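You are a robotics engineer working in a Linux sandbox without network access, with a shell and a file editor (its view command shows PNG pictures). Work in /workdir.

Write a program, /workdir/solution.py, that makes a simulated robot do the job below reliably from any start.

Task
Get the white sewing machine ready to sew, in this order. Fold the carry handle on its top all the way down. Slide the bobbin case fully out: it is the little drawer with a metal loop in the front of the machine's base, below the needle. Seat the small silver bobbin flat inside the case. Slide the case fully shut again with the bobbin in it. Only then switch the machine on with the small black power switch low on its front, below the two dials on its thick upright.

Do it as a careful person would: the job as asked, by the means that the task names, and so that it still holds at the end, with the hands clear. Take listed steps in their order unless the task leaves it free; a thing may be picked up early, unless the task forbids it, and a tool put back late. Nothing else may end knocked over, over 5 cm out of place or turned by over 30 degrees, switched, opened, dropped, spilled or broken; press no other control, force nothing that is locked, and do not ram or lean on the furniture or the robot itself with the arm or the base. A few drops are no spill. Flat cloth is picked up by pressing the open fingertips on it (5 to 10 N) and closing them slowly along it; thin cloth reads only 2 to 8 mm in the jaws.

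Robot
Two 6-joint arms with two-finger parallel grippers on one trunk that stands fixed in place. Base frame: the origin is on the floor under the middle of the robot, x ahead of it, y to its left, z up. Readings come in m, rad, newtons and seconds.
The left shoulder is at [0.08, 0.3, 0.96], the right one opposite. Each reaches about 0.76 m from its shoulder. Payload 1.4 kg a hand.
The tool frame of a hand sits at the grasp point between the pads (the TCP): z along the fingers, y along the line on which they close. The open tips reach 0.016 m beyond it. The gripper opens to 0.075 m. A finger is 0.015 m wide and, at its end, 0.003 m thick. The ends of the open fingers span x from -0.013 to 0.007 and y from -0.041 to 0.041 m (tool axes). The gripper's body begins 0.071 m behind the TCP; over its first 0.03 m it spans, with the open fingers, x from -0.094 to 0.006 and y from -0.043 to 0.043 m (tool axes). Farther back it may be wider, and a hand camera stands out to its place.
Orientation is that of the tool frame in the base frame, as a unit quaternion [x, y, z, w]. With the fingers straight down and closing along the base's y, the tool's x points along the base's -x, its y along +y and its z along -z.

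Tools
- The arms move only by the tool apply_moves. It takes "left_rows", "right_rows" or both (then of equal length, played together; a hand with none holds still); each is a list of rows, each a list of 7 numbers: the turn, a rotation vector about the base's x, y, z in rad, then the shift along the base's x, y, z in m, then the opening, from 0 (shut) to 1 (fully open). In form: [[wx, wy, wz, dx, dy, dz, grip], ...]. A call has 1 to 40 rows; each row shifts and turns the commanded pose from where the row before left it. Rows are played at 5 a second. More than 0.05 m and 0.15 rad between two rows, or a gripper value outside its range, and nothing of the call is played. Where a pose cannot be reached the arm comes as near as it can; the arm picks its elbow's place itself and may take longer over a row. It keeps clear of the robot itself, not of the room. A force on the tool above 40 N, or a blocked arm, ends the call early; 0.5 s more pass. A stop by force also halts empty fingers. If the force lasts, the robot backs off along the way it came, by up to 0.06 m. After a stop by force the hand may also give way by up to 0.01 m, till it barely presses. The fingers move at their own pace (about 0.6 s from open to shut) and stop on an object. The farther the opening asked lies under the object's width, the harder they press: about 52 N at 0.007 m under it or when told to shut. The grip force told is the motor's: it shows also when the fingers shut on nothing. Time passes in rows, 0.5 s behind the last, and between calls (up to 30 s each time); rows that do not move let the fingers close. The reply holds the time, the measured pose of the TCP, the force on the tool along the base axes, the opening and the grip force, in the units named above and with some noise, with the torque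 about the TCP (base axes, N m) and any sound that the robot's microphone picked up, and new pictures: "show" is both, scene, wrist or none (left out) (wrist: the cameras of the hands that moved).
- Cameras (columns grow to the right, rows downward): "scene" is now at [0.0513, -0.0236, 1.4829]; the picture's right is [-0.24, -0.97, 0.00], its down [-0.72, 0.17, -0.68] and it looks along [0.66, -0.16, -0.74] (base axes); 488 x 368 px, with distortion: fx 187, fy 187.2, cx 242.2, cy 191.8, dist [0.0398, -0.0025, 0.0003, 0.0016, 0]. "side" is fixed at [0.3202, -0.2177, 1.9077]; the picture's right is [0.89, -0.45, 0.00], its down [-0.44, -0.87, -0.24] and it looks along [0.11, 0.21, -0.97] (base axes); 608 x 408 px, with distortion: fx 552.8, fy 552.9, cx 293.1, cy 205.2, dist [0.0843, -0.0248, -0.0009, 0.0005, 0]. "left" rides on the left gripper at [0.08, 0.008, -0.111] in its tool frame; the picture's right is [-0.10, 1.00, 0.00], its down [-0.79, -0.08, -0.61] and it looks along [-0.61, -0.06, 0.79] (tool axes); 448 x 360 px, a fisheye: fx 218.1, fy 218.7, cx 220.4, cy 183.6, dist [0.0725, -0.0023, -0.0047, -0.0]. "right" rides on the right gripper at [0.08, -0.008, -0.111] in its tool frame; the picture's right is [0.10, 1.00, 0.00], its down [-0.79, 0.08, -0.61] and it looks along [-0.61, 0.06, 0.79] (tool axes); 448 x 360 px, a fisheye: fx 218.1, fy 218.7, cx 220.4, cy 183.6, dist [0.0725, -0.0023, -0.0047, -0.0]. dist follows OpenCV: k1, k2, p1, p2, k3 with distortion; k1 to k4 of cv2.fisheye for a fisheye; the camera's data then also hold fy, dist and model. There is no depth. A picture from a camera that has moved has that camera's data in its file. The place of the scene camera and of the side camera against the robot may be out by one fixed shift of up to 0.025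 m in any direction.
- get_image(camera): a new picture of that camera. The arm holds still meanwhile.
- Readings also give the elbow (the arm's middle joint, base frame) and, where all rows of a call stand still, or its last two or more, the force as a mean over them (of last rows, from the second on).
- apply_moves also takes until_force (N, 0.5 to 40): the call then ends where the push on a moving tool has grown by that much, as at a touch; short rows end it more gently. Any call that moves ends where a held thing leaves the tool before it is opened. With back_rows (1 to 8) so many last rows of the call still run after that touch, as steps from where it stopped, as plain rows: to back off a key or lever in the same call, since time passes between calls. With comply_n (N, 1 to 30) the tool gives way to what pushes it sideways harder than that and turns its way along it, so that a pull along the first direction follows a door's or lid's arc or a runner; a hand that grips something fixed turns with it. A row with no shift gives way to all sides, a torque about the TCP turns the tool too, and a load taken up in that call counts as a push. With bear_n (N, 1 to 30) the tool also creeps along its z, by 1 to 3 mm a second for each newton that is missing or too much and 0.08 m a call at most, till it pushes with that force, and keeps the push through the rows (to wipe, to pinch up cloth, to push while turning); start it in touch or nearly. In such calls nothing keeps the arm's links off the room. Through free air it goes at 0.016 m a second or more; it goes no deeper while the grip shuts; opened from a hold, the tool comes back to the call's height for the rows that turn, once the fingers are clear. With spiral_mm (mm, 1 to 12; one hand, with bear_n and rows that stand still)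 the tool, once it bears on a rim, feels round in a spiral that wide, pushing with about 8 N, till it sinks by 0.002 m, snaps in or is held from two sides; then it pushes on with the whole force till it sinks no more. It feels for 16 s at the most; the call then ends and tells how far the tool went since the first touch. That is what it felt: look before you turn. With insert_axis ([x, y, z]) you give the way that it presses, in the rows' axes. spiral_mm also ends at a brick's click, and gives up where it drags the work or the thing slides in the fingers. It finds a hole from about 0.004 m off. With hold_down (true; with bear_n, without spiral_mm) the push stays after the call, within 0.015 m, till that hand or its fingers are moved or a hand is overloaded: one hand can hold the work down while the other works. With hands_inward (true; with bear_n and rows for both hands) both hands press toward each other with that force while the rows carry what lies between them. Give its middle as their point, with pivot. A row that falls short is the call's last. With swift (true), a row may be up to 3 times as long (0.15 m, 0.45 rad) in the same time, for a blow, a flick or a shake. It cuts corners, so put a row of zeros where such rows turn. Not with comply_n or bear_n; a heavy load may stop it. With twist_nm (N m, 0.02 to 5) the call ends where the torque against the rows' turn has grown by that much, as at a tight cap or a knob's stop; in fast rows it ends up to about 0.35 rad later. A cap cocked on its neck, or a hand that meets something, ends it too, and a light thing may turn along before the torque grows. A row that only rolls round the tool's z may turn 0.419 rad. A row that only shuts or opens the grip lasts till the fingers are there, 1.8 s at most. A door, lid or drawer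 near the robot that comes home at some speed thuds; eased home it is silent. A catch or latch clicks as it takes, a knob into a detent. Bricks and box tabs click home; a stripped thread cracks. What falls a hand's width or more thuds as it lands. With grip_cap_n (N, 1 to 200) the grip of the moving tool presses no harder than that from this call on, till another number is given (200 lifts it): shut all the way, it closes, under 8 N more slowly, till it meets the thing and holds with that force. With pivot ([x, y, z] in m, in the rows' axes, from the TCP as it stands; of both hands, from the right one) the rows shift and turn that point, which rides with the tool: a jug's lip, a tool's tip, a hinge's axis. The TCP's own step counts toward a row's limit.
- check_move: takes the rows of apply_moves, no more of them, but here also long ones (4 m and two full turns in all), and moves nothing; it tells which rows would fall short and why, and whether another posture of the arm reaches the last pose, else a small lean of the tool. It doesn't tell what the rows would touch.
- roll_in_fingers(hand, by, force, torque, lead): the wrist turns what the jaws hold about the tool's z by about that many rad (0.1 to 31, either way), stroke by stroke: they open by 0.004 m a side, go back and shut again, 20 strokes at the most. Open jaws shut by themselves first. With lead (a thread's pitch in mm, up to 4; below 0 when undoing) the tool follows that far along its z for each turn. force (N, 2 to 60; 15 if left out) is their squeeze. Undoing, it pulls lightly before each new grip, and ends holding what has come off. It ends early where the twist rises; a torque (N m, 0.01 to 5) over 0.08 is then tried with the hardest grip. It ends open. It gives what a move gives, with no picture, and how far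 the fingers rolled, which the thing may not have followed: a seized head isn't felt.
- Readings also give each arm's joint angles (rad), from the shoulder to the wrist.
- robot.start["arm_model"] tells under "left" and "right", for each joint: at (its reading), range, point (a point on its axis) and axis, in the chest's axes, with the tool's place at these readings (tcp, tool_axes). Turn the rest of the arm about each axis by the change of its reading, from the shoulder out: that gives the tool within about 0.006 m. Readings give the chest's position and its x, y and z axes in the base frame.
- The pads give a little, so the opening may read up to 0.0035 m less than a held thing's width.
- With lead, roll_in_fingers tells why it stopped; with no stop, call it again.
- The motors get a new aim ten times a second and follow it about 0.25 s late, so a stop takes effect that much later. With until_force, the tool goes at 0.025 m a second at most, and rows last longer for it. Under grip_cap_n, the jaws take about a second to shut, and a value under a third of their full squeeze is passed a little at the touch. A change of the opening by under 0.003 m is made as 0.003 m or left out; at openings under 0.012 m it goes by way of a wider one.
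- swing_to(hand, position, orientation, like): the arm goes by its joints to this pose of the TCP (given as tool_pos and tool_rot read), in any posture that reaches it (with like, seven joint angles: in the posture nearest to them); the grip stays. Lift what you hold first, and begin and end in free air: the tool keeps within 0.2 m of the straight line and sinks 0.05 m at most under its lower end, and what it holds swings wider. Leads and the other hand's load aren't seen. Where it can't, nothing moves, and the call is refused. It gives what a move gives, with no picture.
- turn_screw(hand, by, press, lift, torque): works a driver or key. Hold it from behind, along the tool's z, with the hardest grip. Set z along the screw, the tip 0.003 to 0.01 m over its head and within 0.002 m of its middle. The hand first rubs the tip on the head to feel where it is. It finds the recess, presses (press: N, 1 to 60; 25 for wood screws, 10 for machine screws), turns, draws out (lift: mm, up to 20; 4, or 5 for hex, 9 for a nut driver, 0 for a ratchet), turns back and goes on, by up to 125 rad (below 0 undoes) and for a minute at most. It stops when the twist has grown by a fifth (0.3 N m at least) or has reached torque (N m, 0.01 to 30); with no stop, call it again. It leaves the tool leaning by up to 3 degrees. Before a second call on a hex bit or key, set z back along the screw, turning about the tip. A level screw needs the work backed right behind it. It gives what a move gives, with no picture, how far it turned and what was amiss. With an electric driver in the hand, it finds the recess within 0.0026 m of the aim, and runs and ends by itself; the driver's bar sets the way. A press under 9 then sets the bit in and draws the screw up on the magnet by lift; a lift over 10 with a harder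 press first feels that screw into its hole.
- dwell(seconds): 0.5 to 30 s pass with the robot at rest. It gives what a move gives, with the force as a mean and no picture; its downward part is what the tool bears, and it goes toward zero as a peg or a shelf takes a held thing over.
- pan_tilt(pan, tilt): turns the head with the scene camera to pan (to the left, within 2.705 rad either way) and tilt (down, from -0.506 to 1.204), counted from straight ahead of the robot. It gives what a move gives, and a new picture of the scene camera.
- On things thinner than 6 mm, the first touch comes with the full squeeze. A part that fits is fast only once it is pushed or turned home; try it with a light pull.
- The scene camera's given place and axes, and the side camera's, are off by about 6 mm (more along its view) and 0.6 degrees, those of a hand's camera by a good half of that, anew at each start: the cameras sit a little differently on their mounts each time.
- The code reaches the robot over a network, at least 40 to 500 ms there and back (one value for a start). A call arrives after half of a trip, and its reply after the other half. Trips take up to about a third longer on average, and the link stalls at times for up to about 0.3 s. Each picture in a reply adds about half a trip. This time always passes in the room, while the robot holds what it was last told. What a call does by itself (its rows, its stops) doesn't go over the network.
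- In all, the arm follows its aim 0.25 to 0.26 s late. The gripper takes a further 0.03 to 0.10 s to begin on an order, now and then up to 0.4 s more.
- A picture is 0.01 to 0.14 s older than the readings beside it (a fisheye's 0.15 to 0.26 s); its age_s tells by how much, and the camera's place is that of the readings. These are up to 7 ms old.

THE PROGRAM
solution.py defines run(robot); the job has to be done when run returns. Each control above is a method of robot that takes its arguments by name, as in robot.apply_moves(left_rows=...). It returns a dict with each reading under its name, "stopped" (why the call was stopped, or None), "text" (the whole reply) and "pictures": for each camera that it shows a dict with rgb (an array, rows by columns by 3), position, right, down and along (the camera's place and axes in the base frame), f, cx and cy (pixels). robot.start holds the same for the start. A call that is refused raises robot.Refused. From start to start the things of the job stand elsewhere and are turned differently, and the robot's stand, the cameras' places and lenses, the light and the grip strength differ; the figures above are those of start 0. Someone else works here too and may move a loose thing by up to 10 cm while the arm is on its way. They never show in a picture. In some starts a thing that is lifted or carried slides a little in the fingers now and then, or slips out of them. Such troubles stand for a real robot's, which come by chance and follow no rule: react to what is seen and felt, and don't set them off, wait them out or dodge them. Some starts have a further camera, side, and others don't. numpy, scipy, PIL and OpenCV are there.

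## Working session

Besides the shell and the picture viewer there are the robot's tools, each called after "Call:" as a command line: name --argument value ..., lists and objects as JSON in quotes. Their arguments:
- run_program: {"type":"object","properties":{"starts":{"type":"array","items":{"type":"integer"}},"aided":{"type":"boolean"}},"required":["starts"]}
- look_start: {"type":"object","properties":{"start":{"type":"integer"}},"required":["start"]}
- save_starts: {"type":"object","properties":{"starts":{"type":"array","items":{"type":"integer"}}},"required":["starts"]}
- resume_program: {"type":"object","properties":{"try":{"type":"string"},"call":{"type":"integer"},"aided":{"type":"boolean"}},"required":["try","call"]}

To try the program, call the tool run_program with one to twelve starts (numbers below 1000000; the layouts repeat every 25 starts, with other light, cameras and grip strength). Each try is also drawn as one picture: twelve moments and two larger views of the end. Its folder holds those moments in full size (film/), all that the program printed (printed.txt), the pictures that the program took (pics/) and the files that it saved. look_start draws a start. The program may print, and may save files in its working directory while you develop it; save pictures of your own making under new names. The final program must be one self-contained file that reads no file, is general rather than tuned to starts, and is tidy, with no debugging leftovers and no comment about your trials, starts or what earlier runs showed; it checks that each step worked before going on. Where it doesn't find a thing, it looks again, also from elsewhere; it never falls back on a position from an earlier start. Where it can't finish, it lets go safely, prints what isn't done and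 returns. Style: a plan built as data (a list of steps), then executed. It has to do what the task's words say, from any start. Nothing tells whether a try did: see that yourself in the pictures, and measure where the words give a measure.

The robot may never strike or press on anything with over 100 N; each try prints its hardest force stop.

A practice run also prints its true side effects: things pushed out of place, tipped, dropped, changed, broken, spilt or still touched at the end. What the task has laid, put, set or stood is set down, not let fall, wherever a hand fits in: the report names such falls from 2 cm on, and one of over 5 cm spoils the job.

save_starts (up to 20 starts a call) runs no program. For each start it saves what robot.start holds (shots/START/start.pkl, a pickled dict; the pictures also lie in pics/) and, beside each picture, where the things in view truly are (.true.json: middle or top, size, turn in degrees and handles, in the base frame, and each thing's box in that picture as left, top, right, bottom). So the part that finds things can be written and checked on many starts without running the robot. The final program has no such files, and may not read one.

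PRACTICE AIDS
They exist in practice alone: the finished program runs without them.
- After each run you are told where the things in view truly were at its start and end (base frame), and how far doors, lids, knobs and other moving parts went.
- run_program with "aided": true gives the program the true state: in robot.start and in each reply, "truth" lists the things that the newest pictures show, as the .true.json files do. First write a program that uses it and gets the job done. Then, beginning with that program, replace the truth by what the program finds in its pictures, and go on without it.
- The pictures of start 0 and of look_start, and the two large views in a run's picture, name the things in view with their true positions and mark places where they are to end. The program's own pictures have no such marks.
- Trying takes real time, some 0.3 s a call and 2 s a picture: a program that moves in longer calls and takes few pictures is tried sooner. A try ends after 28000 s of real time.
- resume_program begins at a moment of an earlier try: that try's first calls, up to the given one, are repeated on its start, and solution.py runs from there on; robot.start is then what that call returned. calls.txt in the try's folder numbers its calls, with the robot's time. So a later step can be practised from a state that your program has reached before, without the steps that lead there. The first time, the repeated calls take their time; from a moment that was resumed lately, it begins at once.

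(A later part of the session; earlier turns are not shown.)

```bash
cd /workdir; wc -l src/*; cat src/10_geometry.py src/30_hand.py
```

```text
   81 src/10_geometry.py
  263 src/20_vision.py
  143 src/25_things.py
  200 src/27_find.py
  278 src/30_hand.py
  458 src/40_steps.py
   65 src/50_plan.py
 1488 total
import contextlib
import itertools
from typing import Callable, NamedTuple

import cv2
import numpy as np
from scipy.optimize import least_squares
from scipy.spatial.transform import Rotation

X, Y, Z = np.eye(3)


# ---------------------------------------------------------------- geometry

def vec(*values):
    return np.array(values, float)


def norm(v):
    return np.linalg.norm(v, axis=-1)


def unit(v):
    return v / np.maximum(np.linalg.norm(v, axis=-1, keepdims=True), 1e-12)


def dot(a, b):
    return np.sum(a * b, axis=-1)


def tilt(axis):
    """Degrees between an axis and the upright."""
    return np.degrees(np.arccos(min(abs(axis[2]), 1.0)))


def turn(rotvec):
    return Rotation.from_rotvec(rotvec).as_matrix()


def turn_between(start, end):
    return Rotation.from_matrix(end @ start.T).as_rotvec()


class Pose(NamedTuple):
    rot: np.ndarray
    pos: np.ndarray

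    def __matmul__(self, other):
        return Pose(self.rot @ other.rot, self.rot @ other.pos + self.pos)

    def inverse(self):
        return Pose(self.rot.T, -self.rot.T @ self.pos)

    def apply(self, points):
        return points @ self.rot.T + self.pos

    def shifted(self, shift):
        return Pose(self.rot, self.pos + shift)

    def nudged(self, twist, about):
        """Turned by twist[:3] about a point, then shifted by twist[3:]."""
        rot = turn(twist[:3])
        return Pose(rot @ self.rot, rot @ (self.pos - about) + about + twist[3:])

    def twist_to(self, other):
        return np.r_[turn_between(self.rot, other.rot), other.pos - self.pos]

    def toward(self, other, share):
        return self.nudged(share * self.twist_to(other), self.pos)


ORIGIN = Pose(np.eye(3), np.zeros(3))


def aim(heading, pitch, roll=0.0, lean=0.0):
    """Tool orientation, in degrees: fingers pitched from straight down toward
    the heading, rolled about themselves and leant over about the heading."""
    heading, pitch, roll, lean = np.radians([heading, pitch, roll, lean])
    down = np.diag([-1.0, 1.0, -1.0])
    return turn(heading * Z) @ turn(lean * X) @ turn(-pitch * Y) @ down @ turn(roll * Z)


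# ---------------------------------------------------------------- the robot

JOINT_STIFFNESS = vec(80, 80, 80, 10, 10, 10)         # N m per rad
JOINT_FRICTION = vec(0.35, 1.0, 0.6, 0.1, 0.1, 0.06)  # N m
DETOURS = [vec(0, 0, 0)] + [size * way for size in (0.025, 0.05, 0.08, 0.12) for way in (-Y, -X, Z, -X - Y)]


class Failed(Exception):
    """A step could not be done."""


class Lost(Failed):
    """The machine is not where it was thought to be."""


class Sight(NamedTuple):
    view: View
    camera: Pose
    placed: bool


class Hand:
    """One arm. Poses are those of the TCP in the machine's frame, as its camera
    has shown them to be; the readings only carry them from look to look."""

    def __init__(self, cell, name):
        self.cell, self.robot, self.name = cell, cell.robot, name
        self.grip = min(self.opening() / FULL_OPENING, 1.0)
        self.mount = self.reading().inverse() @ View(self.robot.start["pictures"][name]).pose
        self.home, self.command = self.reading(), None
        self.forget()

    def forget(self):
        self.turn_error, self.shift_error, self.last_placed = np.eye(3), np.zeros(3), None

    def reads(self, what):
        return self.cell.state[f"{self.name}_{what}"]

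    def reading(self):
        return Pose(Rotation.from_quat(self.reads("tool_rot")).as_matrix(), vec(*self.reads("tool_pos")))

    def opening(self):
        return self.reads("width")

    def true_pose(self, reading):
        read = self.cell.machine.inverse() @ reading
        return Pose(self.turn_error @ read.rot, read.pos + self.shift_error)

    def read_pose(self, pose):
        return self.cell.machine @ Pose(self.turn_error.T @ pose.rot, pose.pos - self.shift_error)

    def pose(self):
        return self.true_pose(self.reading())

    def aimed(self):
        return self.true_pose(self.command)

    def chest(self):
        state = self.cell.state
        return self.cell.machine.inverse() @ Pose(np.array(state["chest axes"]).T, vec(*state["chest position"]))

    def joints(self, change):
        """Axes and points of the joints and the TCP's pose by the arm's model, after a change of the joints."""
        model = self.robot.start["arm_model"][self.name]
        moving = np.any(model["axis"], axis=1)
        angles = np.subtract(self.reads("joint angles"), model["at"])[moving] + change
        link, axes, points = self.chest(), [], []
        for axis, point, angle in zip(np.array(model["axis"])[moving], np.array(model["point"])[moving], angles):
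            axes.append(link.rot @ axis)
            points.append(link.apply(point))
            link = link @ ORIGIN.nudged(np.r_[axis * angle, 0, 0, 0], point)
        return np.array(axes), np.array(points), link @ ORIGIN.shifted(model["tcp"])

    def shoulder(self):
        return self.chest().apply(vec(*self.robot.start["arm_model"][self.name]["point"][0]))

    def heading_to(self, point):
        """The heading in degrees from the shoulder to a point."""
        x, y, _ = point - self.shoulder()
        return np.degrees(np.arctan2(y, x))

    def clearance(self, pose):
        """How far the gripper and the motor that stands out from the wrist stay from the machine at a pose."""
        wrist = pose.apply(WRIST)
        outward = unit(np.cross(pose.rot[:, 2], np.cross(Z, wrist - self.shoulder())))
        return min(gap(pose.apply(hand_points(self.opening()))),
                   gap(wrist + WRIST_MOTOR_REACH * outward) - WRIST_MOTOR_RADIUS)

    def jacobian(self, change=0):
        """The TCP's turn and shift for a turn of each joint."""
        axes, points, tool = self.joints(change)
        return np.vstack([axes.T, np.cross(axes, tool.pos - points).T])

    def pose_after(self, change):
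        here = self.pose()
        return here.nudged(self.joints(0)[2].twist_to(self.joints(change)[2]), here.pos)

    def change_for(self, pose):
        """The change of the joints that brings the hand to a pose nearby."""
        change = np.zeros(len(JOINT_STIFFNESS))
        for _ in range(3):
            change += np.linalg.lstsq(self.jacobian(change), self.pose_after(change).twist_to(pose), rcond=0.01)[0]
        return change

    def force(self):
        """What the fingers push with, from how far the soft joints trail their command."""
        torque = JOINT_STIFFNESS * self.change_for(self.aimed())
        return np.linalg.lstsq((self.jacobian()[3:] / JOINT_FRICTION).T, torque / JOINT_FRICTION, rcond=None)[0]

    # -- moving

    def anchor(self):
        """Makes the place where the arm stands its command."""
        self.command = self.reading()
        self.cell.state = self.robot.swing_to(hand=self.name, position=self.reads("tool_pos"),
                                              orientation=self.reads("tool_rot"), like=self.reads("joint angles"))

    def steps(self, poses):
        stops = [self.command, *map(self.read_pose, poses)]
        return [start.twist_to(end) for start, end in zip(stops, stops[1:])]

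    def listed(self, rows):
        return {self.name + "_rows": [[*map(float, row), self.grip] for row in rows]}

    def can_reach(self, *poses):
        reply = self.robot.check_move(**self.listed(self.steps(poses)))
        return not any("would fall short" in key for key in reply)

    def play(self, rows, **options):
        for first in range(0, len(rows), 40):
            part = rows[first:first + 40]
            self.cell.state = state = self.robot.apply_moves(**self.listed(part), **options)
            if state["stopped"] or any("out of reach" in key for key in state):
                self.anchor()
                raise Failed(f"the {self.name} hand was stopped: {state['stopped'] or 'out of reach'}")
            for row in part:
                self.command = self.command.nudged(row, self.command.pos)

    def move(self, *poses, speed=0.15):
        rows = []
        for step in self.steps(poses):
            count = int(max(1, np.ceil(norm(step[3:]) * 5 / speed), np.ceil(norm(step[:3]) / 0.12)))
            rows += [step / count] * count
        self.play(rows)

    def route(self, target):
        """Poses that lead to the target clear of the machine and the robot, or None.

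        Where it can, the way leaves more room than its ends have."""
        if self.clearance(target) < 0.006:
            return None
        start = self.pose()
        ends = [(pose.pos, self.clearance(pose)) for pose in (start, target)]

        def is_clear(pose, widening):
            rooms = [room + widening * max(norm(pose.pos - end) - 0.025, 0) for end, room in ends]
            return self.clearance(pose) > min(0.025, *rooms) - 0.002

        for widening, detour in itertools.product((0.3, 0.0), DETOURS):
            stops = [start, *(start.toward(target, share).shifted(detour) for share in (0.25, 0.75)), target]
            if all(is_clear(a.toward(b, share), widening)
                   for a, b in zip(stops, stops[1:]) for share in np.linspace(1, 0, 6, endpoint=False)):
                if self.can_reach(*stops[1:]):
                    return stops[1:]
        return None

    def try_travel(self, *targets):
        """Goes through free air to the first of the targets that it can get to, if any."""
        for target in targets:
            route = self.route(target)
            if route:
                self.move(*route)
                if norm(self.pose().pos - target.pos) > 0.03:
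                    raise Failed(f"the {self.name} hand is held up on its way")
                return target
        return None

    def travel(self, *targets):
        target = self.try_travel(*targets)
        if not target:
            raise Failed(f"the {self.name} hand has no clear way")
        return target

    def guide(self, target, tolerance=0.0015, limit=12.0):
        """Leads the soft joints along a straight line, by what they still fall
        short of it, till the hand is there or presses on something."""
        back = self.pose().pos - target.pos
        count = int(np.ceil(norm(back) / 0.01))
        for left in [*np.linspace(1, 0, count + 1)[1:], 0, 0, 0]:
            miss = self.pose().twist_to(target.shifted(left * back))
            arrived = not left and norm(miss[3:]) < tolerance and norm(miss[:3]) < 0.03
            if arrived or dot(self.force(), unit(miss[3:])) > limit:
                return
            self.move(self.aimed().nudged(miss, self.aimed().pos), speed=0.05)

    def touch_down(self, target):
        """Lowers the hand onto a pose till it is felt to rest, which may be a little higher or lower."""
        stalled = 0.0
        while True:
            miss = self.pose().twist_to(target)
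            height = -miss[5]
            if height < -0.01 or stalled > (0.005 if height < 0.008 else 0.02) or self.force()[2] < -18:
                return
            step = np.clip(height - 0.006, 0.004, 0.008)
            self.move(self.aimed().nudged(np.r_[0.7 * miss[:5], -step], self.aimed().pos), speed=0.04)
            sunk = height + target.pos[2] - self.pose().pos[2]
            stalled = stalled + step - sunk if sunk < 0.6 * step else 0.0

    def press(self, pose, force, at=np.zeros(3), speed=0.05):
        """Commands what makes the hand, at this pose, push with this force at a point of the tool."""
        change = self.change_for(pose)
        torque = self.jacobian(change).T @ np.r_[np.cross(pose.rot @ at, force), force]
        self.move(self.pose_after(change + torque / JOINT_STIFFNESS), speed=speed)

    def set_opening(self, width, force=200):
        self.grip = float(np.clip(width / FULL_OPENING, 0, 1))
        self.play([np.zeros(6)] * 2, grip_cap_n=force)

    # -- looking

    def picture(self):
        return View(self.robot.get_image(camera=self.name)["pictures"][self.name])

    def fit_mount(self):
        """Finds how the camera sits on the hand, from the open fingers' outline."""
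        view, model = self.picture(), finger_model(self.opening())
        fit = best_fit(fit_camera(view, model, self.mount, [0.004] * 3 + [0.003] * 3, self.mount.pos, start=start)
                       for start in spread_starts(0, 0.004))
        if fit.share > 0.6:
            self.mount = fit.camera

    def leeway(self):
        """How far the pose may have drifted since the last look: turn and shift."""
        if self.last_placed is None:
            return 0.05, 0.018
        angle, distance = norm(self.last_placed.twist_to(self.reading()).reshape(2, 3))
        return min(0.018 + 0.02 * angle + 0.08 * distance, 0.05), min(0.004 + 0.02 * distance, 0.009)

    def fit_machine(self):
        view = self.picture()
        for hull in hand_hulls(self.opening()):
            view.cover(self.mount.inverse().apply(hull))
        tool, model, leeway = self.pose(), machine_model(self.cell.case_out), self.leeway()
        return view, best_fit(fit_camera(view, model, tool @ self.mount, np.repeat(leeway, 3), tool.pos, start=start)
                              for start in spread_starts(*leeway))

    def glance(self):
        """Takes a picture and corrects the hand's pose by the machine, if enough of that is in view."""
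        for _ in range(2):
            view, fit = self.fit_machine()
            placed = fit.share > 0.48 and fit.support > 30
            if placed:
                seen, read = fit.camera @ self.mount.inverse(), self.cell.machine.inverse() @ self.reading()
                self.turn_error, self.shift_error = seen.rot @ read.rot.T, seen.pos - read.pos
                self.last_placed = self.reading()
            if placed or fit.support <= 100 * fit.share:
                return Sight(view, self.pose() @ self.mount, placed)
        raise Lost(f"the {self.name} camera does not see the machine where it should be")

    def look(self):
        sight = self.glance()
        if not sight.placed:
            raise Lost(f"the {self.name} camera sees too little of the machine")
        return sight


class Cell:
    """The robot and what it knows of its work."""

    def __init__(self, robot):
        self.robot, self.state = robot, robot.start
        self.machine = None    # its pose in the base frame
        self.case_out = None   # how far the bobbin case was last seen to be out
        self.specks = []       # places on the table where the head saw something like the bobbin
        self.bobbin = None     # where it last lay, in the machine's frame
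        self.held = None       # how it sits in the left hand, in the tool frame
        self.left, self.right = self.hands = Hand(self, "left"), Hand(self, "right")
```

```bash
cd /workdir; cat src/40_steps.py src/50_plan.py
```

```text
# ---------------------------------------------------------------- the steps

POSTS = {"left": Pose(aim(0, 15, lean=5), vec(-0.26, -0.14, 0.14)),
         "right": Pose(aim(85, 38), vec(0.03, -0.28, 0.14))}
WAYS_OUT = {"left": vec(-0.01, 0, 0.04), "right": vec(0, -0.04, 0.02)}
SEARCH_PLACES = [vec(x, y, 0) for x, y in ((-0.3, -0.08), (-0.42, -0.03), (-0.2, -0.15), (-0.08, -0.17),
                                           (-0.3, 0.08), (-0.48, 0.08))] + [SEAT]
SEATINGS = [aim(0, pitch, lean=10) for pitch in (25, 30, 20, 35, 15)]
PICK_PITCHES = (-25, -15, -5, 5, 15, 25, 35, 42)
LOOP_OPENING, KNOB_OPENING, PICK_OPENING, CASE_OPENING = 0.02, 0.024, 0.036, 0.027
HOLD = vec(-0.001, 0, 0.011)      # where the pads take the bobbin, in the tool frame
PINCH = vec(-0.003, 0, 0.007)     # where they take the loop and the switch
FORCE_STEP = 1.0


def tool_at(rot, tool_point, place):
    return Pose(rot, place - rot @ tool_point)


def posts(hand):
    """Poses well clear of the machine from which the hand's camera sees it."""
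    return [POSTS[hand.name].shifted(shift) for shift in (0.0, 0.04 * Z, 0.03 * X - 0.03 * Y)]


def go_to_post(hand):
    hand.travel(*posts(hand))


def look_from_post(hand):
    for post in posts(hand):
        with contextlib.suppress(Lost):
            if hand.try_travel(post):
                return hand.look()
    raise Lost(f"the {hand.name} camera does not find the machine")


def back_off(hand):
    """Stops pressing and lifts the fingers clear of what they were at."""
    here = hand.pose()
    hand.move(here, speed=0.05)
    hand.move(here.shifted(WAYS_OUT[hand.name]), speed=0.06)


def slide_to_stop(hand, way, measure, most_force, slant=np.zeros(3)):
    """Slides what the fingers pinch along a way to its stop, with little more than the force that moves it.

    measure() tells how far it still has to go. The push may slant, to ease the arm's joints and steady the work."""
    to_go, moved, force, stalls = measure(), 0.0, 2.0, 0
    end = hand.pose().shifted(to_go * way)
    while stalls < 2 and force <= most_force:
        easing_home = to_go < 0.016 and moved > 0.003
        pose = end if easing_home else end.shifted(dot(hand.pose().pos - end.pos, way) * way)
        hand.press(pose, force * (way + slant), PINCH, speed=0.003 if easing_home else 0.04)
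        if hand.opening() < 0.002:
            raise Failed("the fingers have lost their hold")
        before, to_go = to_go, measure()
        moved = before - to_go
        stalls = stalls + 1 if to_go < 0.0008 and moved < 0.0004 else 0
        force += FORCE_STEP * (moved < 0.003) - 0.5 * FORCE_STEP * (moved > 0.007)
    hand.move(hand.pose(), speed=0.05)


# -- taking bearings

def survey(cell):
    """Turns the head till it sees the machine; notes its pose and what may be the bobbin."""
    for change in ((0, 0), (0.2, -0.1), (-0.3, 0.1), (0.5, 0.1)):
        pan, down = np.add(cell.robot.start["head pan, tilt"], change).tolist()
        view = View(cell.robot.pan_tilt(pan=pan, tilt=down)["pictures"]["scene"])
        machine = find_machine(view)
        if machine:
            for hand in cell.hands:
                view.cover((view.pose.inverse() @ hand.reading()).apply(hand_points(hand.opening())), margin=8)
                hand.forget()
            cell.machine, cell.specks = machine, grey_specks(view, machine.inverse() @ view.pose)
            return
    raise Failed("the sewing machine is not in sight")


def take_bearings(cell):
    """Finds the machine roughly with the head, then closely with the right hand."""
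    survey(cell)
    for hand in cell.hands:
        hand.anchor()
    go_to_post(cell.right)
    for hand in cell.hands:
        if hand.opening() > 0.9 * FULL_OPENING:
            hand.fit_mount()
    look_from_post(cell.right)
    cell.machine = cell.machine.shifted(-cell.machine.rot @ cell.right.shift_error)
    cell.right.shift_error = np.zeros(3)


# -- the carry handle

def facing_handle(hand, distance, height):
    bar = handle_bar(0)
    heading = hand.heading_to(bar)
    return Pose(aim(heading, 72), bar + turn(np.radians(heading) * Z) @ vec(-distance, 0, height))


def fold_handle(cell):
    """Lays the shut fingers on the bar and draws it forward and down to its stop."""
    hand = cell.right
    hand.set_opening(0)
    hand.travel(facing_handle(hand, 0.21, -0.03))
    hand.look()
    rot = hand.travel(facing_handle(hand, 0.16, 0.0)).rot
    hand.glance()

    def on_bar(angle):
        return tool_at(rot, vec(0.006, 0, -0.004), handle_bar(angle) + HANDLE_TUBE * Z)

    above = on_bar(0).shifted(0.014 * Z)
    hand.move(facing_handle(hand, 0.1, 0.03), above)
    hand.guide(above, tolerance=0.003)
    for angle in np.linspace(0, HANDLE_DOWN, 9):
        hand.press(on_bar(angle), -2.8 * Z - 1.2 * np.cos(angle) * Y)
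    hand.press(on_bar(HANDLE_DOWN), -4 * Z)
    back_off(hand)


def handle_is_down(cell):
    hand, angles = cell.right, np.arccos(np.linspace(1, 0, 41))
    for distance, height in ((0.21, -0.03), (0.17, -0.005), (0.24, 0.0)):
        hand.travel(facing_handle(hand, distance, height))
        angle = read_part(hand.look(), handle_edges, angles)
        if angle is not None:
            return angle > HANDLE_DOWN - np.radians(6)
    raise Failed("the carry handle cannot be made out")


# -- the bobbin case

def read_case(cell):
    for _ in range(2):
        out = read_part(cell.left.look(), case_edges, np.arange(-0.003, CASE_TRAVEL + 0.0035, 0.0005))
        if out is not None:
            cell.case_out = float(np.clip(out, 0, CASE_TRAVEL))
            return cell.case_out
    raise Failed("the bobbin case cannot be made out")


def loop_pose(out):
    return tool_at(aim(0, 30, lean=15), PINCH, LOOP - out * Y)


def over_case():
    return loop_pose(0.02).shifted(vec(-0.03, -0.01, 0.055))


def go_near_case(cell):
    hand = cell.left
    if norm(hand.pose().pos - LOOP) > 0.13:
        look_from_post(hand)
    hand.travel(over_case())


def slide_case(cell, goal):
    """Takes the case by its loop and slides it to one of its stops."""
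    hand, way = cell.left, -Y if goal else Y

    def to_go():
        cell.case_out = None
        return abs(goal - read_case(cell))

    hand.set_opening(LOOP_OPENING)
    go_near_case(cell)
    above = loop_pose(read_case(cell)).shifted(vec(0, -0.007, 0.026))
    hand.move(above)
    hand.look()
    hand.guide(above, tolerance=0.002)
    hand.guide(loop_pose(read_case(cell)))
    hand.set_opening(0)
    slide_to_stop(hand, way, to_go, most_force=16)
    hand.set_opening(LOOP_OPENING)
    back_off(hand)


def open_case(cell):
    slide_case(cell, CASE_TRAVEL)


def shut_case(cell):
    slide_case(cell, 0.0)


def case_is_out(cell):
    return read_case(cell) > CASE_TRAVEL - 0.0012


def case_is_shut(cell):
    return read_case(cell) < 0.0012


# -- the bobbin

def lookouts(hand, place):
    """Poses clear of the machine from which the hand's camera sees a place on the table or in the case."""
    if in_case(place):
        return [over_case().shifted(0.025 * X + 0.01 * Y), over_case()]
    radial = hand.heading_to(place)
    poses = [Pose(aim(radial + heading, pitch), vec(*place[:2], height)) for height in (0.11, 0.16)
             for heading, pitch in ((0, 20), (0, 5), (45, 10), (-45, 10), (0, -15), (0, 35))]
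    return [pose for pose in poses if hand.clearance(pose) > 0.02]


def find_bobbin(cell):
    """Looks from where the hand is, then over the likely places, then all round."""
    hand, likely = cell.left, [cell.bobbin.middle] if cell.bobbin else cell.specks
    places = likely + sorted(SEARCH_PLACES, key=lambda place: norm(place - (likely or SEARCH_PLACES)[0]))
    bobbin = spot_bobbin(hand.glance())
    for place in places:
        if not bobbin and hand.try_travel(*lookouts(hand, place)):
            bobbin = spot_bobbin(hand.glance())
    if not bobbin:
        raise Failed("the bobbin is not in sight")
    cell.bobbin = bobbin


def seated(bobbin):
    return in_case(bobbin.middle) and tilt(bobbin.axis) < 12


def holds_bobbin(cell):
    return cell.held is not None and cell.left.grip == 0 and cell.left.opening() > 0.008


def seating_in_reach(hand, choices):
    """The first of the orientations in which the hand gets to the open case with room to spare."""
    for rot in choices:
        pose = tool_at(rot, HOLD, SEAT + 0.015 * X)
        if hand.can_reach(pose.shifted(0.04 * Z), pose):
            return rot
    raise Failed("the hand cannot get at the bobbin case")


def hemmed_in(place):
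    return gap(place + 0.025 * Z) < 0.045


def way_down(place):
    """Shifts through which the hand comes down on a place: from above, or near the machine from the side."""
    return [vec(-0.045, -0.01, 0.03), 0.024 * Z] if hemmed_in(place) else [0.09 * Z, 0.05 * Z, 0.024 * Z]


def handiest_pose(hand, place, cost):
    """The cheapest pose with the pads at a place on the table that is clear and in reach."""
    radial, shifts, margin = hand.heading_to(place), way_down(place), 0.004 if hemmed_in(place) else 0.01
    toward_robot = 0.012 * unit((hand.chest().pos - place) * (1, 1, 0))
    choices = [(aim(radial + heading, pitch, lean=lean), abs(heading) + abs(pitch - 24) + 3 * abs(lean))
               for heading, pitch, lean in itertools.product(range(-90, 91, 15), PICK_PITCHES, (0, 12, -12))]
    for rot, _ in sorted(choices, key=lambda choice: cost(choice[0]) + choice[1]):
        pose = tool_at(rot, HOLD, place)
        if (all(hand.clearance(pose.shifted(shift)) > margin for shift in (*shifts, 0))
                and hand.can_reach(pose.shifted(shifts[0]), pose, pose.shifted(toward_robot - 0.012 * Z))):
            return pose
    raise Failed("the hand cannot get at that place on the table")


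def grasp_for(hand, bobbin):
    """An orientation that takes the bobbin across its flanges and lets it be laid flat."""
    if in_case(bobbin.middle):
        if bobbin.middle[1] > SEAT[1] + 0.006:
            raise Failed("the bobbin stands too deep in the case for the fingers")
        return seating_in_reach(hand, SEATINGS)
    axis = Z if tilt(bobbin.axis) < 20 else bobbin.axis

    def cost(rot):
        return 2 * min(tilt(seating @ rot.T @ axis) for seating in SEATINGS) + 400 * abs(rot[:, 1] @ axis)

    return handiest_pose(hand, bobbin.middle, cost).rot


def follow_bobbin(cell):
    """Looks at the bobbin again on the way to it; the robot's own body may hide it by then."""
    sight, before = cell.left.glance(), cell.bobbin
    bobbin = fit_bobbin(sight, before, vec(0.008, 0.008, 0.004), 0.2)
    if bobbin.likeness > (0.7 if in_case(bobbin.middle) else 0.82):
        cell.bobbin = bobbin
    elif shows_table(sight, before.middle):
        raise Failed("the bobbin is no longer where it was")


def pick_bobbin(cell):
    hand, place = cell.left, cell.bobbin.middle
    hand.set_opening(CASE_OPENING if hemmed_in(place) else PICK_OPENING)
    rot, (first, *shifts) = grasp_for(hand, cell.bobbin), way_down(place)

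    def by_bobbin(shift):
        return tool_at(rot, HOLD, cell.bobbin.middle + shift)

    hand.travel(by_bobbin(first), by_bobbin(0.7 * first))
    follow_bobbin(cell)
    for shift in shifts:
        hand.move(by_bobbin(shift))
        hand.guide(by_bobbin(shift), tolerance=0.003)
        follow_bobbin(cell)
    hand.touch_down(by_bobbin(0.001 * Z))
    hand.press(hand.pose(), -5 * Z)
    hand.set_opening(0, force=25)
    cell.held = Bobbin(HOLD, hand.pose().rot.T @ cell.bobbin.axis)
    hand.move(hand.pose().shifted((0.03 if in_case(place) else 0.02) * Z), speed=0.04)


def check_hold(cell):
    """Looks how the bobbin sits in the fingers by now; they hide too much of it to tell its distance."""
    hand = cell.left
    if not holds_bobbin(cell):
        raise Failed("the bobbin is not in the fingers")
    sight = hand.glance()
    before, eye = cell.held.carried(hand.pose()), sight.camera.pos
    seen = fit_bobbin(sight, before, vec(0.003, 0.003, 0.004), 0.3)
    if seen.likeness > 0.8:
        middle = eye + norm(before.middle - eye) * unit(seen.middle - eye)
        cell.held = Bobbin(middle, seen.axis).carried(hand.pose().inverse())
    return sight


def resting_pose(cell, rot, place):
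    """The pose in which the held bobbin rests on a place."""
    return tool_at(rot, cell.held.middle, place + cell.held.carried(Pose(rot, place)).stature() * Z)


def release_bobbin(cell, pose, opening):
    hand = cell.left
    hand.touch_down(pose)
    hand.set_opening(opening)
    cell.bobbin, cell.held = cell.held.carried(hand.pose()), None
    hand.guide(pose.shifted(vec(0, -0.004, 0.032)), tolerance=0.005)


def put_bobbin_down(cell):
    """Lays the held bobbin on the table beside the machine, as flat as the hand can."""
    hand, place, axis = cell.left, vec(-0.42, 0.06, 0), cell.held.axis
    rot = handiest_pose(hand, place + BOBBIN_RADIUS * Z, lambda rot: 5 * tilt(rot @ axis)).rot
    pose = resting_pose(cell, rot, place)
    hand.travel(pose.shifted(0.03 * Z))
    release_bobbin(cell, pose, PICK_OPENING)


def seat_bobbin(cell):
    hand = cell.left
    if not holds_bobbin(cell):
        hand.set_opening(CASE_OPENING)
        find_bobbin(cell)
        if in_case(cell.bobbin.middle) and bobbin_is_seated(cell):
            return
        pick_bobbin(cell)
    check_hold(cell)
    rot = seating_in_reach(hand, sorted(SEATINGS, key=lambda rot: tilt(rot @ cell.held.axis) // 5))
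    if tilt(rot @ cell.held.axis) > 36:
        put_bobbin_down(cell)
        raise Failed("the bobbin has to be taken anew to lie flat")

    def by_seat(*shift):
        return resting_pose(cell, rot, SEAT).shifted(vec(*shift))

    if hand.pose().pos[2] < SEAT[2] + 0.025:
        hand.try_travel(by_seat(-0.065, -0.022, -0.012), by_seat(-0.055, -0.015, 0.0))
    hand.travel(by_seat(-0.05, -0.01, 0.022), by_seat(-0.04, -0.005, 0.04))
    for shift in ((-0.04, -0.004, 0.022), (0, -0.003, 0.02)):
        hand.look()
        hand.guide(by_seat(*shift), tolerance=0.003)
    if not check_hold(cell).placed:
        hand.look()
    release_bobbin(cell, by_seat(0, 0, 0), CASE_OPENING)


def bobbin_is_seated(cell):
    go_near_case(cell)
    find_bobbin(cell)
    return seated(cell.bobbin)


# -- the power switch

def read_switch(cell):
    hand = cell.right
    for heading, pitch in ((65, 55), (80, 60), (55, 65)):
        hand.travel(Pose(aim(heading, pitch, -85), vec(0.125, -0.135, 0.13)))
        slid = read_part(hand.look(), knob_edges, np.arange(-0.002, SWITCH_TRAVEL + 0.0025, 0.0005))
        if slid is not None:
            return float(np.clip(slid, 0, SWITCH_TRAVEL))
    raise Failed("the power switch cannot be made out")


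def switch_on(cell):
    """Takes the switch by its top and bottom and slides it along its slot."""
    hand = cell.right
    hand.set_opening(KNOB_OPENING)
    slid = read_switch(cell)
    if slid > SWITCHED_ON:
        return
    grasp = tool_at(aim(70, 80, -90), PINCH, KNOB + vec(slid, -0.0005, 0))
    ready, clear = grasp.shifted(-0.02 * Y), grasp.shifted(-0.04 * Y)
    hand.travel(clear)
    hand.look()
    hand.guide(ready, tolerance=0.002)
    hand.look()
    hand.guide(grasp)
    hand.set_opening(0)
    hand.look()
    end, shift_error = hand.pose().pos[0] + SWITCH_TRAVEL - slid, hand.shift_error

    def to_go():
        hand.look()
        if norm(hand.shift_error - shift_error) > 0.025:
            raise Failed("the whole machine slides")
        return end - hand.pose().pos[0]

    slide_to_stop(hand, X, to_go, most_force=26, slant=0.4 * Y - 0.25 * Z)
    hand.set_opening(KNOB_OPENING)
    hand.move(clear.shifted((SWITCH_TRAVEL - slid) * X), speed=0.06)


def switch_is_on(cell):
    return read_switch(cell) > SWITCHED_ON


# -- getting clear

def withdraw_left(cell):
    go_to_post(cell.left)


def withdraw_right(cell):
    go_to_post(cell.right)


def recover(cell):
    """After trouble: stops pressing, lets go of the machine and lifts the fingers off the work."""
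    for hand in cell.hands:
        if hand.command is None:
            continue
        hand.anchor()
        hand.last_placed = None
        if cell.held and not holds_bobbin(cell):
            cell.bobbin, cell.held = cell.held.carried(cell.left.pose()), None
        if hand.grip == 0 and hand.opening() > 0.002 and not (hand is cell.left and cell.held):
            hand.set_opening(hand.opening() + 0.012)
        if hand.clearance(hand.pose()) < 0.012 or hand.pose().pos[2] < 0.05:
            back_off(hand)


def find_machine_again(cell):
    """Takes both hands out of the head's view and starts over with the bearings."""
    for hand in cell.hands:
        hand.try_travel(*posts(hand))
        hand.try_travel(hand.true_pose(hand.home))
    take_bearings(cell)
    look_from_post(cell.left)


def free_hands(cell):
    if holds_bobbin(cell):
        put_bobbin_down(cell)


# ---------------------------------------------------------------- the plan

class Step(NamedTuple):
    goal: str
    act: Callable
    check: Callable = lambda cell: True
    tries: int = 3


PLAN = [
    Step("find the sewing machine", take_bearings),
    Step("fold the carry handle down", fold_handle, handle_is_down),
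    Step("take the right hand off the handle", withdraw_right),
    Step("slide the bobbin case out", open_case, case_is_out),
    Step("seat the bobbin in the case", seat_bobbin, bobbin_is_seated, tries=8),
    Step("slide the bobbin case shut", shut_case, case_is_shut),
    Step("take the left hand off the case", withdraw_left),
    Step("switch the machine on", switch_on, switch_is_on),
    Step("take the right hand off the switch", withdraw_right),
]

GET_CLEAR = Step("get clear", recover)
FIND_AGAIN = Step("find the sewing machine again", find_machine_again)

RETREAT = [
    Step("lay the bobbin down", free_hands),
    Step("take the left hand away", withdraw_left, tries=1),
    Step("take the right hand away", withdraw_right, tries=1),
]


def attempt(cell, step):
    """Does a step once and checks it; gives what went wrong, if anything."""
    try:
        step.act(cell)
        if not step.check(cell):
            raise Failed("it is not as it should be afterwards")
    except (Failed, cell.robot.Refused) as trouble:
        print(f"Trouble with '{step.goal}': {trouble}.")
        return trouble
    return None


def carry_out(cell, step):
    for _ in range(step.tries):
        trouble = attempt(cell, step)
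        if trouble is None:
            return True
        attempt(cell, GET_CLEAR)
        if isinstance(trouble, Lost):
            attempt(cell, FIND_AGAIN)
    return False


def run(robot):
    cell = Cell(robot)
    for index, step in enumerate(PLAN):
        if not carry_out(cell, step):
            for way_out in RETREAT if cell.machine else []:
                carry_out(cell, way_out)
            print("Not done: " + "; ".join(step.goal for step in PLAN[index:]) + ".")
            return
    print("The sewing machine is ready to sew.")
```

```bash
cd /workdir; cat src/20_vision.py src/25_things.py
```

```text
# ---------------------------------------------------------------- pictures

RED, WARM, BRIGHT, UNTEAL = range(4)


class View:
    """A picture with its lens, its camera's read pose and its colour channels."""

    def __init__(self, picture):
        axes = np.array([picture["right"], picture["down"], picture["along"]]).T
        self.pose = Pose(Rotation.from_matrix(axes).as_matrix(), vec(*picture["position"]))
        self.focal = vec(picture["f"], picture.get("fy", picture["f"]))
        self.centre = vec(picture["cx"], picture["cy"])
        self.dist = vec(*picture.get("dist", np.zeros(5)))
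        self.fisheye = picture.get("model") == "fisheye"
        self.rgb = cv2.GaussianBlur(np.asarray(picture["rgb"], np.float32), (0, 0), 0.7)
        red, green, blue = np.moveaxis(self.rgb, 2, 0)
        grey = self.rgb.mean(2)
        light = cv2.GaussianBlur(grey, (0, 0), 10) + 12
        self.channels = np.stack([red, 0.6 * red - blue, grey, 2 * (red - green)]) / light
        # redness beyond that of wood, yellowness and lightness, all but free of shadow and glare
        self.shades = np.log(self.rgb + 10) @ np.array([[1, -1.5, 0.5], [0, 1, -1], [0, 1, 0]]).T
        self.shades[..., 0] = np.maximum(self.shades[..., 0], -0.08)
        self.free = np.zeros(red.shape, np.uint8)
        self.free[4:-4, 4:-4] = 1
        if self.fisheye:
            rows, cols = np.indices(red.shape)
            self.free[np.hypot(cols - self.centre[0], rows - self.centre[1]) > 1.1 * self.focal[0]] = 0

    def project(self, points):
        """Pixels of points given in the camera's frame."""
        x, y, z = np.moveaxis(points, -1, 0)
        k = self.dist
        if self.fisheye:
            r = np.hypot(x, y) + 1e-12
            angle = np.minimum(np.arctan2(r, z), 1.6)
            scale = angle * np.polyval([k[3], k[2], k[1], k[0], 1], angle ** 2) / r
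            flat = np.stack([x * scale, y * scale], -1)
        else:
            a, b = np.clip([x / np.maximum(z, 1e-3), y / np.maximum(z, 1e-3)], -2, 2)
            r2 = a * a + b * b
            scale = np.polyval([k[4], k[1], k[0], 1], r2)
            flat = np.stack([a * scale + 2 * k[2] * a * b + k[3] * (r2 + 2 * a * a),
                             b * scale + 2 * k[3] * a * b + k[2] * (r2 + 2 * b * b)], -1)
        return flat * self.focal + self.centre

    def rays(self, pixels):
        """Unit directions of pixels in the camera's frame."""
        flat = ((np.asarray(pixels, float) - self.centre) / self.focal).reshape(-1, 1, 2)
        undistort = cv2.fisheye.undistortPoints if self.fisheye else cv2.undistortPoints
        flat = undistort(flat, np.eye(3), self.dist).reshape(-1, 2)
        return unit(np.c_[flat, np.ones(len(flat))])

    def sample(self, channel, pixels):
        """Bilinear samples; channel broadcasts against the pixels."""
        _, height, width = self.channels.shape
        x = np.clip(pixels[..., 0], 0, width - 1.001)
        y = np.clip(pixels[..., 1], 0, height - 1.001)
        col, row = x.astype(int), y.astype(int)
        x, y = x - col, y - row
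        flat, at = self.channels.ravel(), (channel * height + row) * width + col
        return ((flat[at] * (1 - x) + flat[at + 1] * x) * (1 - y)
                + (flat[at + width] * (1 - x) + flat[at + width + 1] * x) * y)

    def shows(self, pixels):
        height, width = self.free.shape
        col = np.clip(np.rint(pixels[..., 0]), 0, width - 1).astype(int)
        row = np.clip(np.rint(pixels[..., 1]), 0, height - 1).astype(int)
        return self.free[row, col] > 0

    def hull(self, points):
        return cv2.convexHull(np.rint(self.project(points)).astype(np.int32))

    def cover(self, points, margin=2):
        """Leave the hull of these camera-frame points out of all fits."""
        hull = self.hull(points)
        cv2.fillConvexPoly(self.free, hull, 0)
        cv2.polylines(self.free, [hull], True, 0, 2 * margin + 1)


# ---------------------------------------------------------------- edge models
# A model is a table of edge samples. Across each, one colour channel rises
# toward "out". A mark lies on a surface with the normal "face"; a contour
# (face zero) is a rounded corner that shows only where it bounds the solid.

EDGE = np.dtype([("at", float, 3), ("along", float, 3), ("out", float, 3), ("face", float, 3),
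                 ("round", float), ("length", float), ("channel", int), ("weight", float)])


def edge(at, along, out, channel, face=0.0, rounding=0.0, weight=1.0):
    table = np.zeros(len(at), EDGE)
    table["at"], table["along"], table["out"], table["face"] = at, unit(along), unit(out), face
    table["length"] = np.linalg.norm(along, axis=-1)
    table["round"], table["channel"], table["weight"] = rounding, channel, weight
    return table


def line(start, end, out, channel, step=0.008, **options):
    count = max(2, round(np.linalg.norm(end - start) / step))
    share = (np.arange(count)[:, None] + 0.5) / count
    return edge(start + share * (end - start), (end - start) / count, out, channel, **options)


def panel(low, high, face, channel, **options):
    """Outline of a dark rectangle that lies on a surface."""
    parts = []
    for along, across in itertools.permutations(np.eye(3)[face == 0]):
        length, width = dot(high - low, along) * along, dot(high - low, across) * across
        parts += [line(start, start + length, out, channel, face=face, **options)
                  for start, out in ((low, -across), (low + width, across))]
    return np.concatenate(parts)


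def spokes(axis, count):
    first = unit(np.cross(axis, X if abs(axis[0]) < 0.9 else Y))
    angles = np.linspace(0, 2 * np.pi, count, endpoint=False)[:, None]
    return np.cos(angles) * first + np.sin(angles) * np.cross(axis, first)


def disc(centre, axis, radius, thickness, channel, count=16):
    """Contour of a short cylinder whose face lies at centre."""
    out = spokes(axis, count)
    along = np.cross(axis, out) * 2 * np.pi * radius / count
    return np.concatenate([edge(centre - depth * axis + radius * out, along, out + side * axis, channel)
                           for depth, side in ((0, 1), (thickness, -1))])


def box(low, high, rounding, channel, **options):
    """Contour of a box with rounded edges."""
    bounds = np.array([low + rounding, high - rounding])
    parts = []
    for axis, first, second in itertools.product(range(3), (0, 1), (0, 1)):
        across = [(axis + 1) % 3, (axis + 2) % 3]
        ends, out = bounds.copy(), np.zeros(3)
        ends[:, across] = bounds[(first, second), across]
        out[across] = 2 * first - 1, 2 * second - 1
        parts.append(line(*ends, out, channel, rounding=rounding, **options))
    return np.concatenate(parts)


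def box_span(origin, directions, solids):
    """Where each ray enters each of the solids; inf where it misses."""
    slope = 1 / np.where(np.abs(directions) < 1e-9, 1e-9, directions)
    cuts = (solids[None] - origin) * slope[:, None, None]
    enter, leave = cuts.min(2).max(2), cuts.max(2).min(2)
    return np.where((enter < leave) & (leave > 0), enter, np.inf)


class Model(NamedTuple):
    edges: np.ndarray
    solids: np.ndarray = np.zeros((0, 2, 3))


class Fit(NamedTuple):
    camera: Pose
    support: float
    share: float


def visible_edges(view, model, camera):
    """The samples that show from this camera pose: table, points, pixels, normals."""
    edges = model.edges
    sight = unit(edges["at"] - camera.pos)
    side = unit(np.cross(edges["along"], sight))
    side *= np.sign(dot(side, edges["out"]))[:, None]
    is_mark = edges["face"].any(1)
    keep = np.where(is_mark, dot(edges["face"], sight) < -0.12, dot(side, edges["out"]) > 0.705)
    edges, side, is_mark = edges[keep], side[keep], is_mark[keep]
    points = edges["at"] + edges["round"][:, None] * side
    to_camera = camera.inverse()
    pixels = view.project(to_camera.apply(points))
    keep = view.shows(pixels)
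    if len(model.solids):
        way = points + 0.001 * side - camera.pos
        entry = box_span(camera.pos, way, model.solids).min(1)
        keep &= np.where(is_mark | (edges["channel"] != WARM), entry > 0.995, np.isinf(entry))
    edges, points, pixels, side = edges[keep], points[keep], pixels[keep], side[keep]
    tangent = (view.project(to_camera.apply(points + 1e-4 * edges["along"])) - pixels) / 1e-4
    edges["weight"] *= np.minimum(np.linalg.norm(tangent, axis=1) * edges["length"] / 4, 1.5)
    normal = unit(tangent)[:, ::-1] * (1, -1)
    outward = view.project(to_camera.apply(points + 1e-4 * side)) - pixels
    return edges, points, pixels, normal * np.sign(dot(normal, outward))[:, None]


def match_edges(view, edges, pixels, normal, reach):
    """Offset along each normal to the nearby edge, and how clear that edge is."""
    step = 0.5 if reach < 5 else 1.0
    half = round(1 / step)
    offsets = np.arange(-reach - 1, reach + 1 + step / 2, step)
    across = pixels[:, None] + offsets[:, None] * normal[:, None]
    tangent = (normal[:, ::-1] * (1, -1))[:, None]
    channel = edges["channel"][:, None]
    profile = sum(view.sample(channel, across + s * tangent) for s in (-1.0, 1.0)) / 2
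    rise = profile[:, 2 * half:] - profile[:, :-2 * half]
    free = view.shows(across)
    before, here, after = rise[:, :-2], rise[:, 1:-1], rise[:, 2:]
    offsets = offsets[half + 1:-half - 1]
    peak = (here >= before) & (here > after) & (free[:, 2 * half:] & free[:, :-2 * half])[:, 1:-1]
    clear = np.clip((here - 0.03) / 0.12, 0, 1) * peak
    best = np.argmax(clear * (1 + here) * np.exp(-(offsets / reach) ** 2), 1)
    pick = np.arange(len(edges)), best
    bend = np.minimum(before[pick] - 2 * here[pick] + after[pick], -1e-6)
    fraction = np.clip((before[pick] - after[pick]) / (2 * bend), -0.5, 0.5)
    return offsets[best] + step * fraction, clear[pick]


def agreement(view, model, camera):
    """How much of the model lies on edges of the picture: support and share."""
    edges, _, pixels, normal = visible_edges(view, model, camera)
    if not len(edges):
        return 0.0, 0.0
    offset, clear = match_edges(view, edges, pixels, normal, 3)
    support = np.sum(edges["weight"] * clear * np.exp(-(offset / 1.5) ** 2))
    return support, support / edges["weight"].sum()


def fit_camera(view, model, guess, leeway, about, reaches=(12, 8, 6, 4, 3, 3, 2.5), start=None):
    """The camera pose in the model's frame that lays the model on the picture.

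    leeway holds how far the guess may be off: turns about the point `about`
    (rad) and shifts (m), along the model's axes."""
    leeway = np.asarray(leeway, float)
    twist = np.zeros(6) if start is None else np.array(start, float)
    for reach in reaches:
        camera = guess.nudged(twist, about)
        edges, points, pixels, normal = visible_edges(view, model, camera)
        if len(edges) < 6:
            return Fit(guess, 0.0, 0.0)
        offset, clear = match_edges(view, edges, pixels, normal, reach)
        slopes = np.stack([
            dot(view.project(guess.nudged(twist + d, about).inverse().apply(points)) - pixels, normal)
            for d in 1e-5 * np.eye(6)], 1) / 1e-5
        change = np.zeros(6)
        for scale in (0.6 * reach, 0.35 * reach, 0.25 * reach):
            miss = offset - slopes @ change
            weight = edges["weight"] * clear / (1 + (miss / scale) ** 2) / max(scale, 1) ** 2
            normal_matrix = slopes.T @ (weight[:, None] * slopes) + np.diag(leeway ** -2)
            change = np.linalg.solve(normal_matrix, slopes.T @ (weight * offset) - twist / leeway ** 2)
        twist += change
    agree = edges["weight"] * clear * np.exp(-(miss / 1.2) ** 2)
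    return Fit(guess.nudged(twist, about), agree.sum(), agree.sum() / edges["weight"].sum())


def spread_starts(turns, shifts):
    """Twists from which to start a fit: none, and both ways along each axis."""
    steps = np.diag([turns] * 3 + [shifts] * 3)
    steps = steps[steps.any(1)]
    return np.concatenate([np.zeros((1, 6)), steps, -steps])


def best_fit(fits):
    return max(fits, key=lambda fit: fit.support)


def peaks(score, count, radius):
    """The highest places of a map, no two within the radius: (score, column, row)."""
    score, found = np.array(score, np.float32), []
    for _ in range(count):
        _, best, _, place = cv2.minMaxLoc(score)
        found.append((best, *place))
        cv2.circle(score, place, radius, -1e9, -1)
    return found

# ---------------------------------------------------------------- the things
# Shapes of the machine in its own frame: the origin is on the table under its
# middle, x runs from the needle toward the upright, y to its back, z up.

BODY = [(vec(-0.200, -0.085, 0.001), vec(0.200, 0.085, 0.070), 0.004),   # base
        (vec(0.070, -0.065, 0.066), vec(0.2005, 0.065, 0.280), 0.019),   # upright
        (vec(-0.185, -0.050, 0.195), vec(0.090, 0.050, 0.291), 0.019),   # arm
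        (vec(-0.185, -0.050, 0.150), vec(-0.090, 0.050, 0.215), 0.013)]  # head
BODY_SOLIDS = np.array([[low + 0.3 * r, high - 0.3 * r] for low, high, r in BODY])
DIALS = [(vec(0.135, -0.0832, 0.150), 0.0113), (vec(0.135, -0.0832, 0.225), 0.0171),
         (vec(-0.060, -0.0685, 0.250), 0.0102)]
START_KEY = vec(-0.150, -0.0548, 0.185)
STRIPE = (0.0117, 0.0170)
PANELS = [(vec(-0.1700, -0.0405, 0.070), vec(-0.1000, 0.0310, 0.070), Z),      # needle plate
          (vec(-0.1622, -0.0850, 0.028), vec(-0.1078, -0.0850, 0.0584), -Y),   # opening of the case
          (vec(0.1475, -0.0655, 0.089), vec(0.1721, -0.0655, 0.1001), -Y)]     # plate of the switch

CASE_X = -0.135
CASE_TRAVEL = 0.052
CASE_FRONT = (vec(CASE_X - 0.0225, -0.0897, 0.0293), vec(CASE_X + 0.0225, -0.0861, 0.054))
LOOP = vec(CASE_X, -0.1096, 0.043)
SEAT = vec(CASE_X, -0.109, 0.033)   # middle of the case's floor, with the case out
CASE_INSIDE = vec(0.018, 0.027, 0.025)   # its room about that point

HANDLE_PIVOT, HANDLE_REACH, HANDLE_TUBE = vec(0, 0.0095, 0.294), 0.041, 0.005
HANDLE_DOWN = np.radians(85)

KNOB = vec(0.15525, -0.078, 0.095)   # middle of the switch's front, when off
SWITCH_TRAVEL, SWITCHED_ON = 0.010, 0.0092

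KEEP_OUT = np.array([(low, high) for low, high, _ in BODY] + [
    (vec(0.115, -0.086, 0.135), vec(0.155, -0.06, 0.245)),     # dials
    (vec(-0.072, -0.070, 0.238), vec(-0.048, -0.05, 0.262)),   # tension dial
    (vec(-0.162, -0.057, 0.173), vec(-0.104, -0.05, 0.197)),   # keys
    (vec(-0.165, -0.030, 0.070), vec(-0.105, 0.045, 0.150)),   # needle and presser foot
    (vec(-0.158, -0.166, 0.028), vec(-0.112, -0.08, 0.055)),   # bobbin case, in or out
    (vec(-0.062, -0.040, 0.290), vec(0.130, 0.055, 0.350))])   # handle and spool

BOBBIN_RADIUS, BOBBIN_HEIGHT = 0.01025, 0.012
BOBBIN_FLANGE, BOBBIN_THREAD, BOBBIN_HOLE = 0.0014, 0.0074, 0.0024

FULL_OPENING = 0.075
WRIST = vec(-0.044, 0, -0.185)   # in the tool frame
WRIST_MOTOR_REACH, WRIST_MOTOR_RADIUS = 0.07, 0.045


def body_edges():
    parts = [box(low, high, rounding, WARM, step=0.008, weight=0.5) for low, high, rounding in BODY]
    for z, out in zip(STRIPE, (-Z, Z)):
        parts.append(line(vec(-0.192, -0.085, z), vec(0.192, -0.085, z), out, RED, 0.006, face=-Y))
        parts.append(line(vec(-0.200, -0.078, z), vec(-0.200, 0.078, z), out, RED, 0.006, face=-X))
    parts += [disc(centre, -Y, radius, 0.005, BRIGHT) for centre, radius in DIALS]
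    parts += [panel(low, high, face, BRIGHT, step=0.004) for low, high, face in PANELS]
    parts.append(disc(START_KEY, -Y, 0.0113, 0.003, RED))
    return np.concatenate(parts)


def case_edges(out):
    return box(*(corner - out * Y for corner in CASE_FRONT), 0.0, UNTEAL, step=0.003)


def handle_bar(angle):
    return HANDLE_PIVOT + HANDLE_REACH * vec(0, -np.sin(angle), np.cos(angle))


def handle_edges(angle):
    bar, half = handle_bar(angle), vec(0.05, HANDLE_TUBE, HANDLE_TUBE)
    edges = np.concatenate([box(bar - half, bar + half, 0.98 * HANDLE_TUBE, channel, step=0.005)
                            for channel in (RED, WARM)])
    return edges[np.abs(edges["along"][:, 0]) > 0.5]


def knob_edges(slid):
    """The lower half of the switch's front, which from above stands out against the white."""
    middle = KNOB + slid * X
    edges = panel(middle - vec(0.00575, 0, 0.0058), middle + vec(0.00575, 0, 0.001), -Y, BRIGHT, step=0.002, weight=2)
    return edges[edges["out"][:, 2] < 0.5]


BODY_EDGES = body_edges()


def machine_model(case_out=None):
    """The machine, with its bobbin case where that is known."""
    if case_out is None:
        return Model(BODY_EDGES, BODY_SOLIDS)
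    return Model(np.concatenate([BODY_EDGES, case_edges(case_out)]), BODY_SOLIDS)


# A finger as its camera sees it, in the tool frame: (x, z) of the pad's far
# edge and (thickness, z) of the flank that faces the camera.
PAD_EDGE = [(0.004, 0.0154), (-0.003, 0.0155), (-0.0063, 0.0143), (-0.011, 0.0088),
            (-0.0182, 0.0006), (-0.0256, -0.0112)]
FLANK = [(0.0028, 0.012), (0.0046, 0.002), (0.0065, -0.009), (0.0077, -0.0135),
         (0.0135, -0.027), (0.0197, -0.042)]
FINGER_HULLS = [
    [(0.006, 0, 0.016), (-0.006, 0, 0.016), (0.006, 0.003, 0.016), (0.006, 0.008, -0.014),
     (0.006, 0, -0.014), (-0.028, 0, -0.014), (-0.028, 0.008, -0.014)],
    [(0.006, 0.008, -0.014), (0.006, 0, -0.014), (-0.028, 0, -0.014), (0.008, 0.025, -0.055),
     (0.008, 0, -0.055), (-0.07, 0, -0.075), (0.008, 0.022, -0.075), (0.008, 0, -0.075)]]
PALM = np.array(list(itertools.product((0.008, -0.09), (-0.045, 0, 0.045), (-0.068, -0.12, -0.2))))


def finger_model(opening):
    parts = []
    for side in (-1, 1):
        pad = [vec(x, side * opening / 2, z) for x, z in PAD_EDGE]
        flank = [vec(0.006, side * (opening / 2 + thickness), z) for thickness, z in FLANK]
        for corners, out in ((pad, -side * Y), (flank, side * Y)):
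            parts += [line(a, b, out, RED, 0.003, face=X) for a, b in zip(corners, corners[1:])]
        tip = [vec(0.005, side * (opening / 2 + y), 0.0159) for y in (0.0008, 0.0022)]
        parts.append(line(*tip, Z, RED, face=X, weight=6))
    return Model(np.concatenate(parts))


def hand_hulls(opening):
    """Convex pieces of the gripper in the tool frame."""
    return [PALM] + [(np.array(hull) + opening / 2 * Y) * (1, side, 1)
                     for hull in FINGER_HULLS for side in (-1, 1)]


def block(low, high, step=0.015):
    axes = [np.linspace(a, b, 2 + int((b - a) / step)) for a, b in zip(low, high)]
    return np.stack(np.meshgrid(*axes), -1).reshape(-1, 3)


def hand_points(opening):
    """Points all over the gripper, with its carriages, motor and camera."""
    half = opening / 2
    fingers = [block((x, -half - thickness, z), (0.006, half + thickness, z))
               for x, thickness, z in ((-0.005, 0.003, 0.016), (-0.018, 0.005, 0.0), (-0.03, 0.009, -0.017),
                                       (-0.045, 0.016, -0.034))]
    return np.concatenate(fingers + [block((-0.094, -half - 0.043, -0.075), (0.006, half + 0.043, -0.05)),
                                     block((-0.1, -0.043, -0.115), (0.006, 0.043, -0.09)),
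                                     block((-0.075, -0.031, -0.2), (-0.013, 0.031, -0.13)),
                                     block((0.06, -0.028, -0.145), (0.115, 0.028, -0.1))])


def gap(points):
    """How far the nearest of these points is from the machine; below zero inside it."""
    gaps = np.maximum(KEEP_OUT[:, 0] - points[..., None, :], points[..., None, :] - KEEP_OUT[:, 1])
    return np.min(norm(np.maximum(gaps, 0)) + np.minimum(gaps.max(-1), 0))
```

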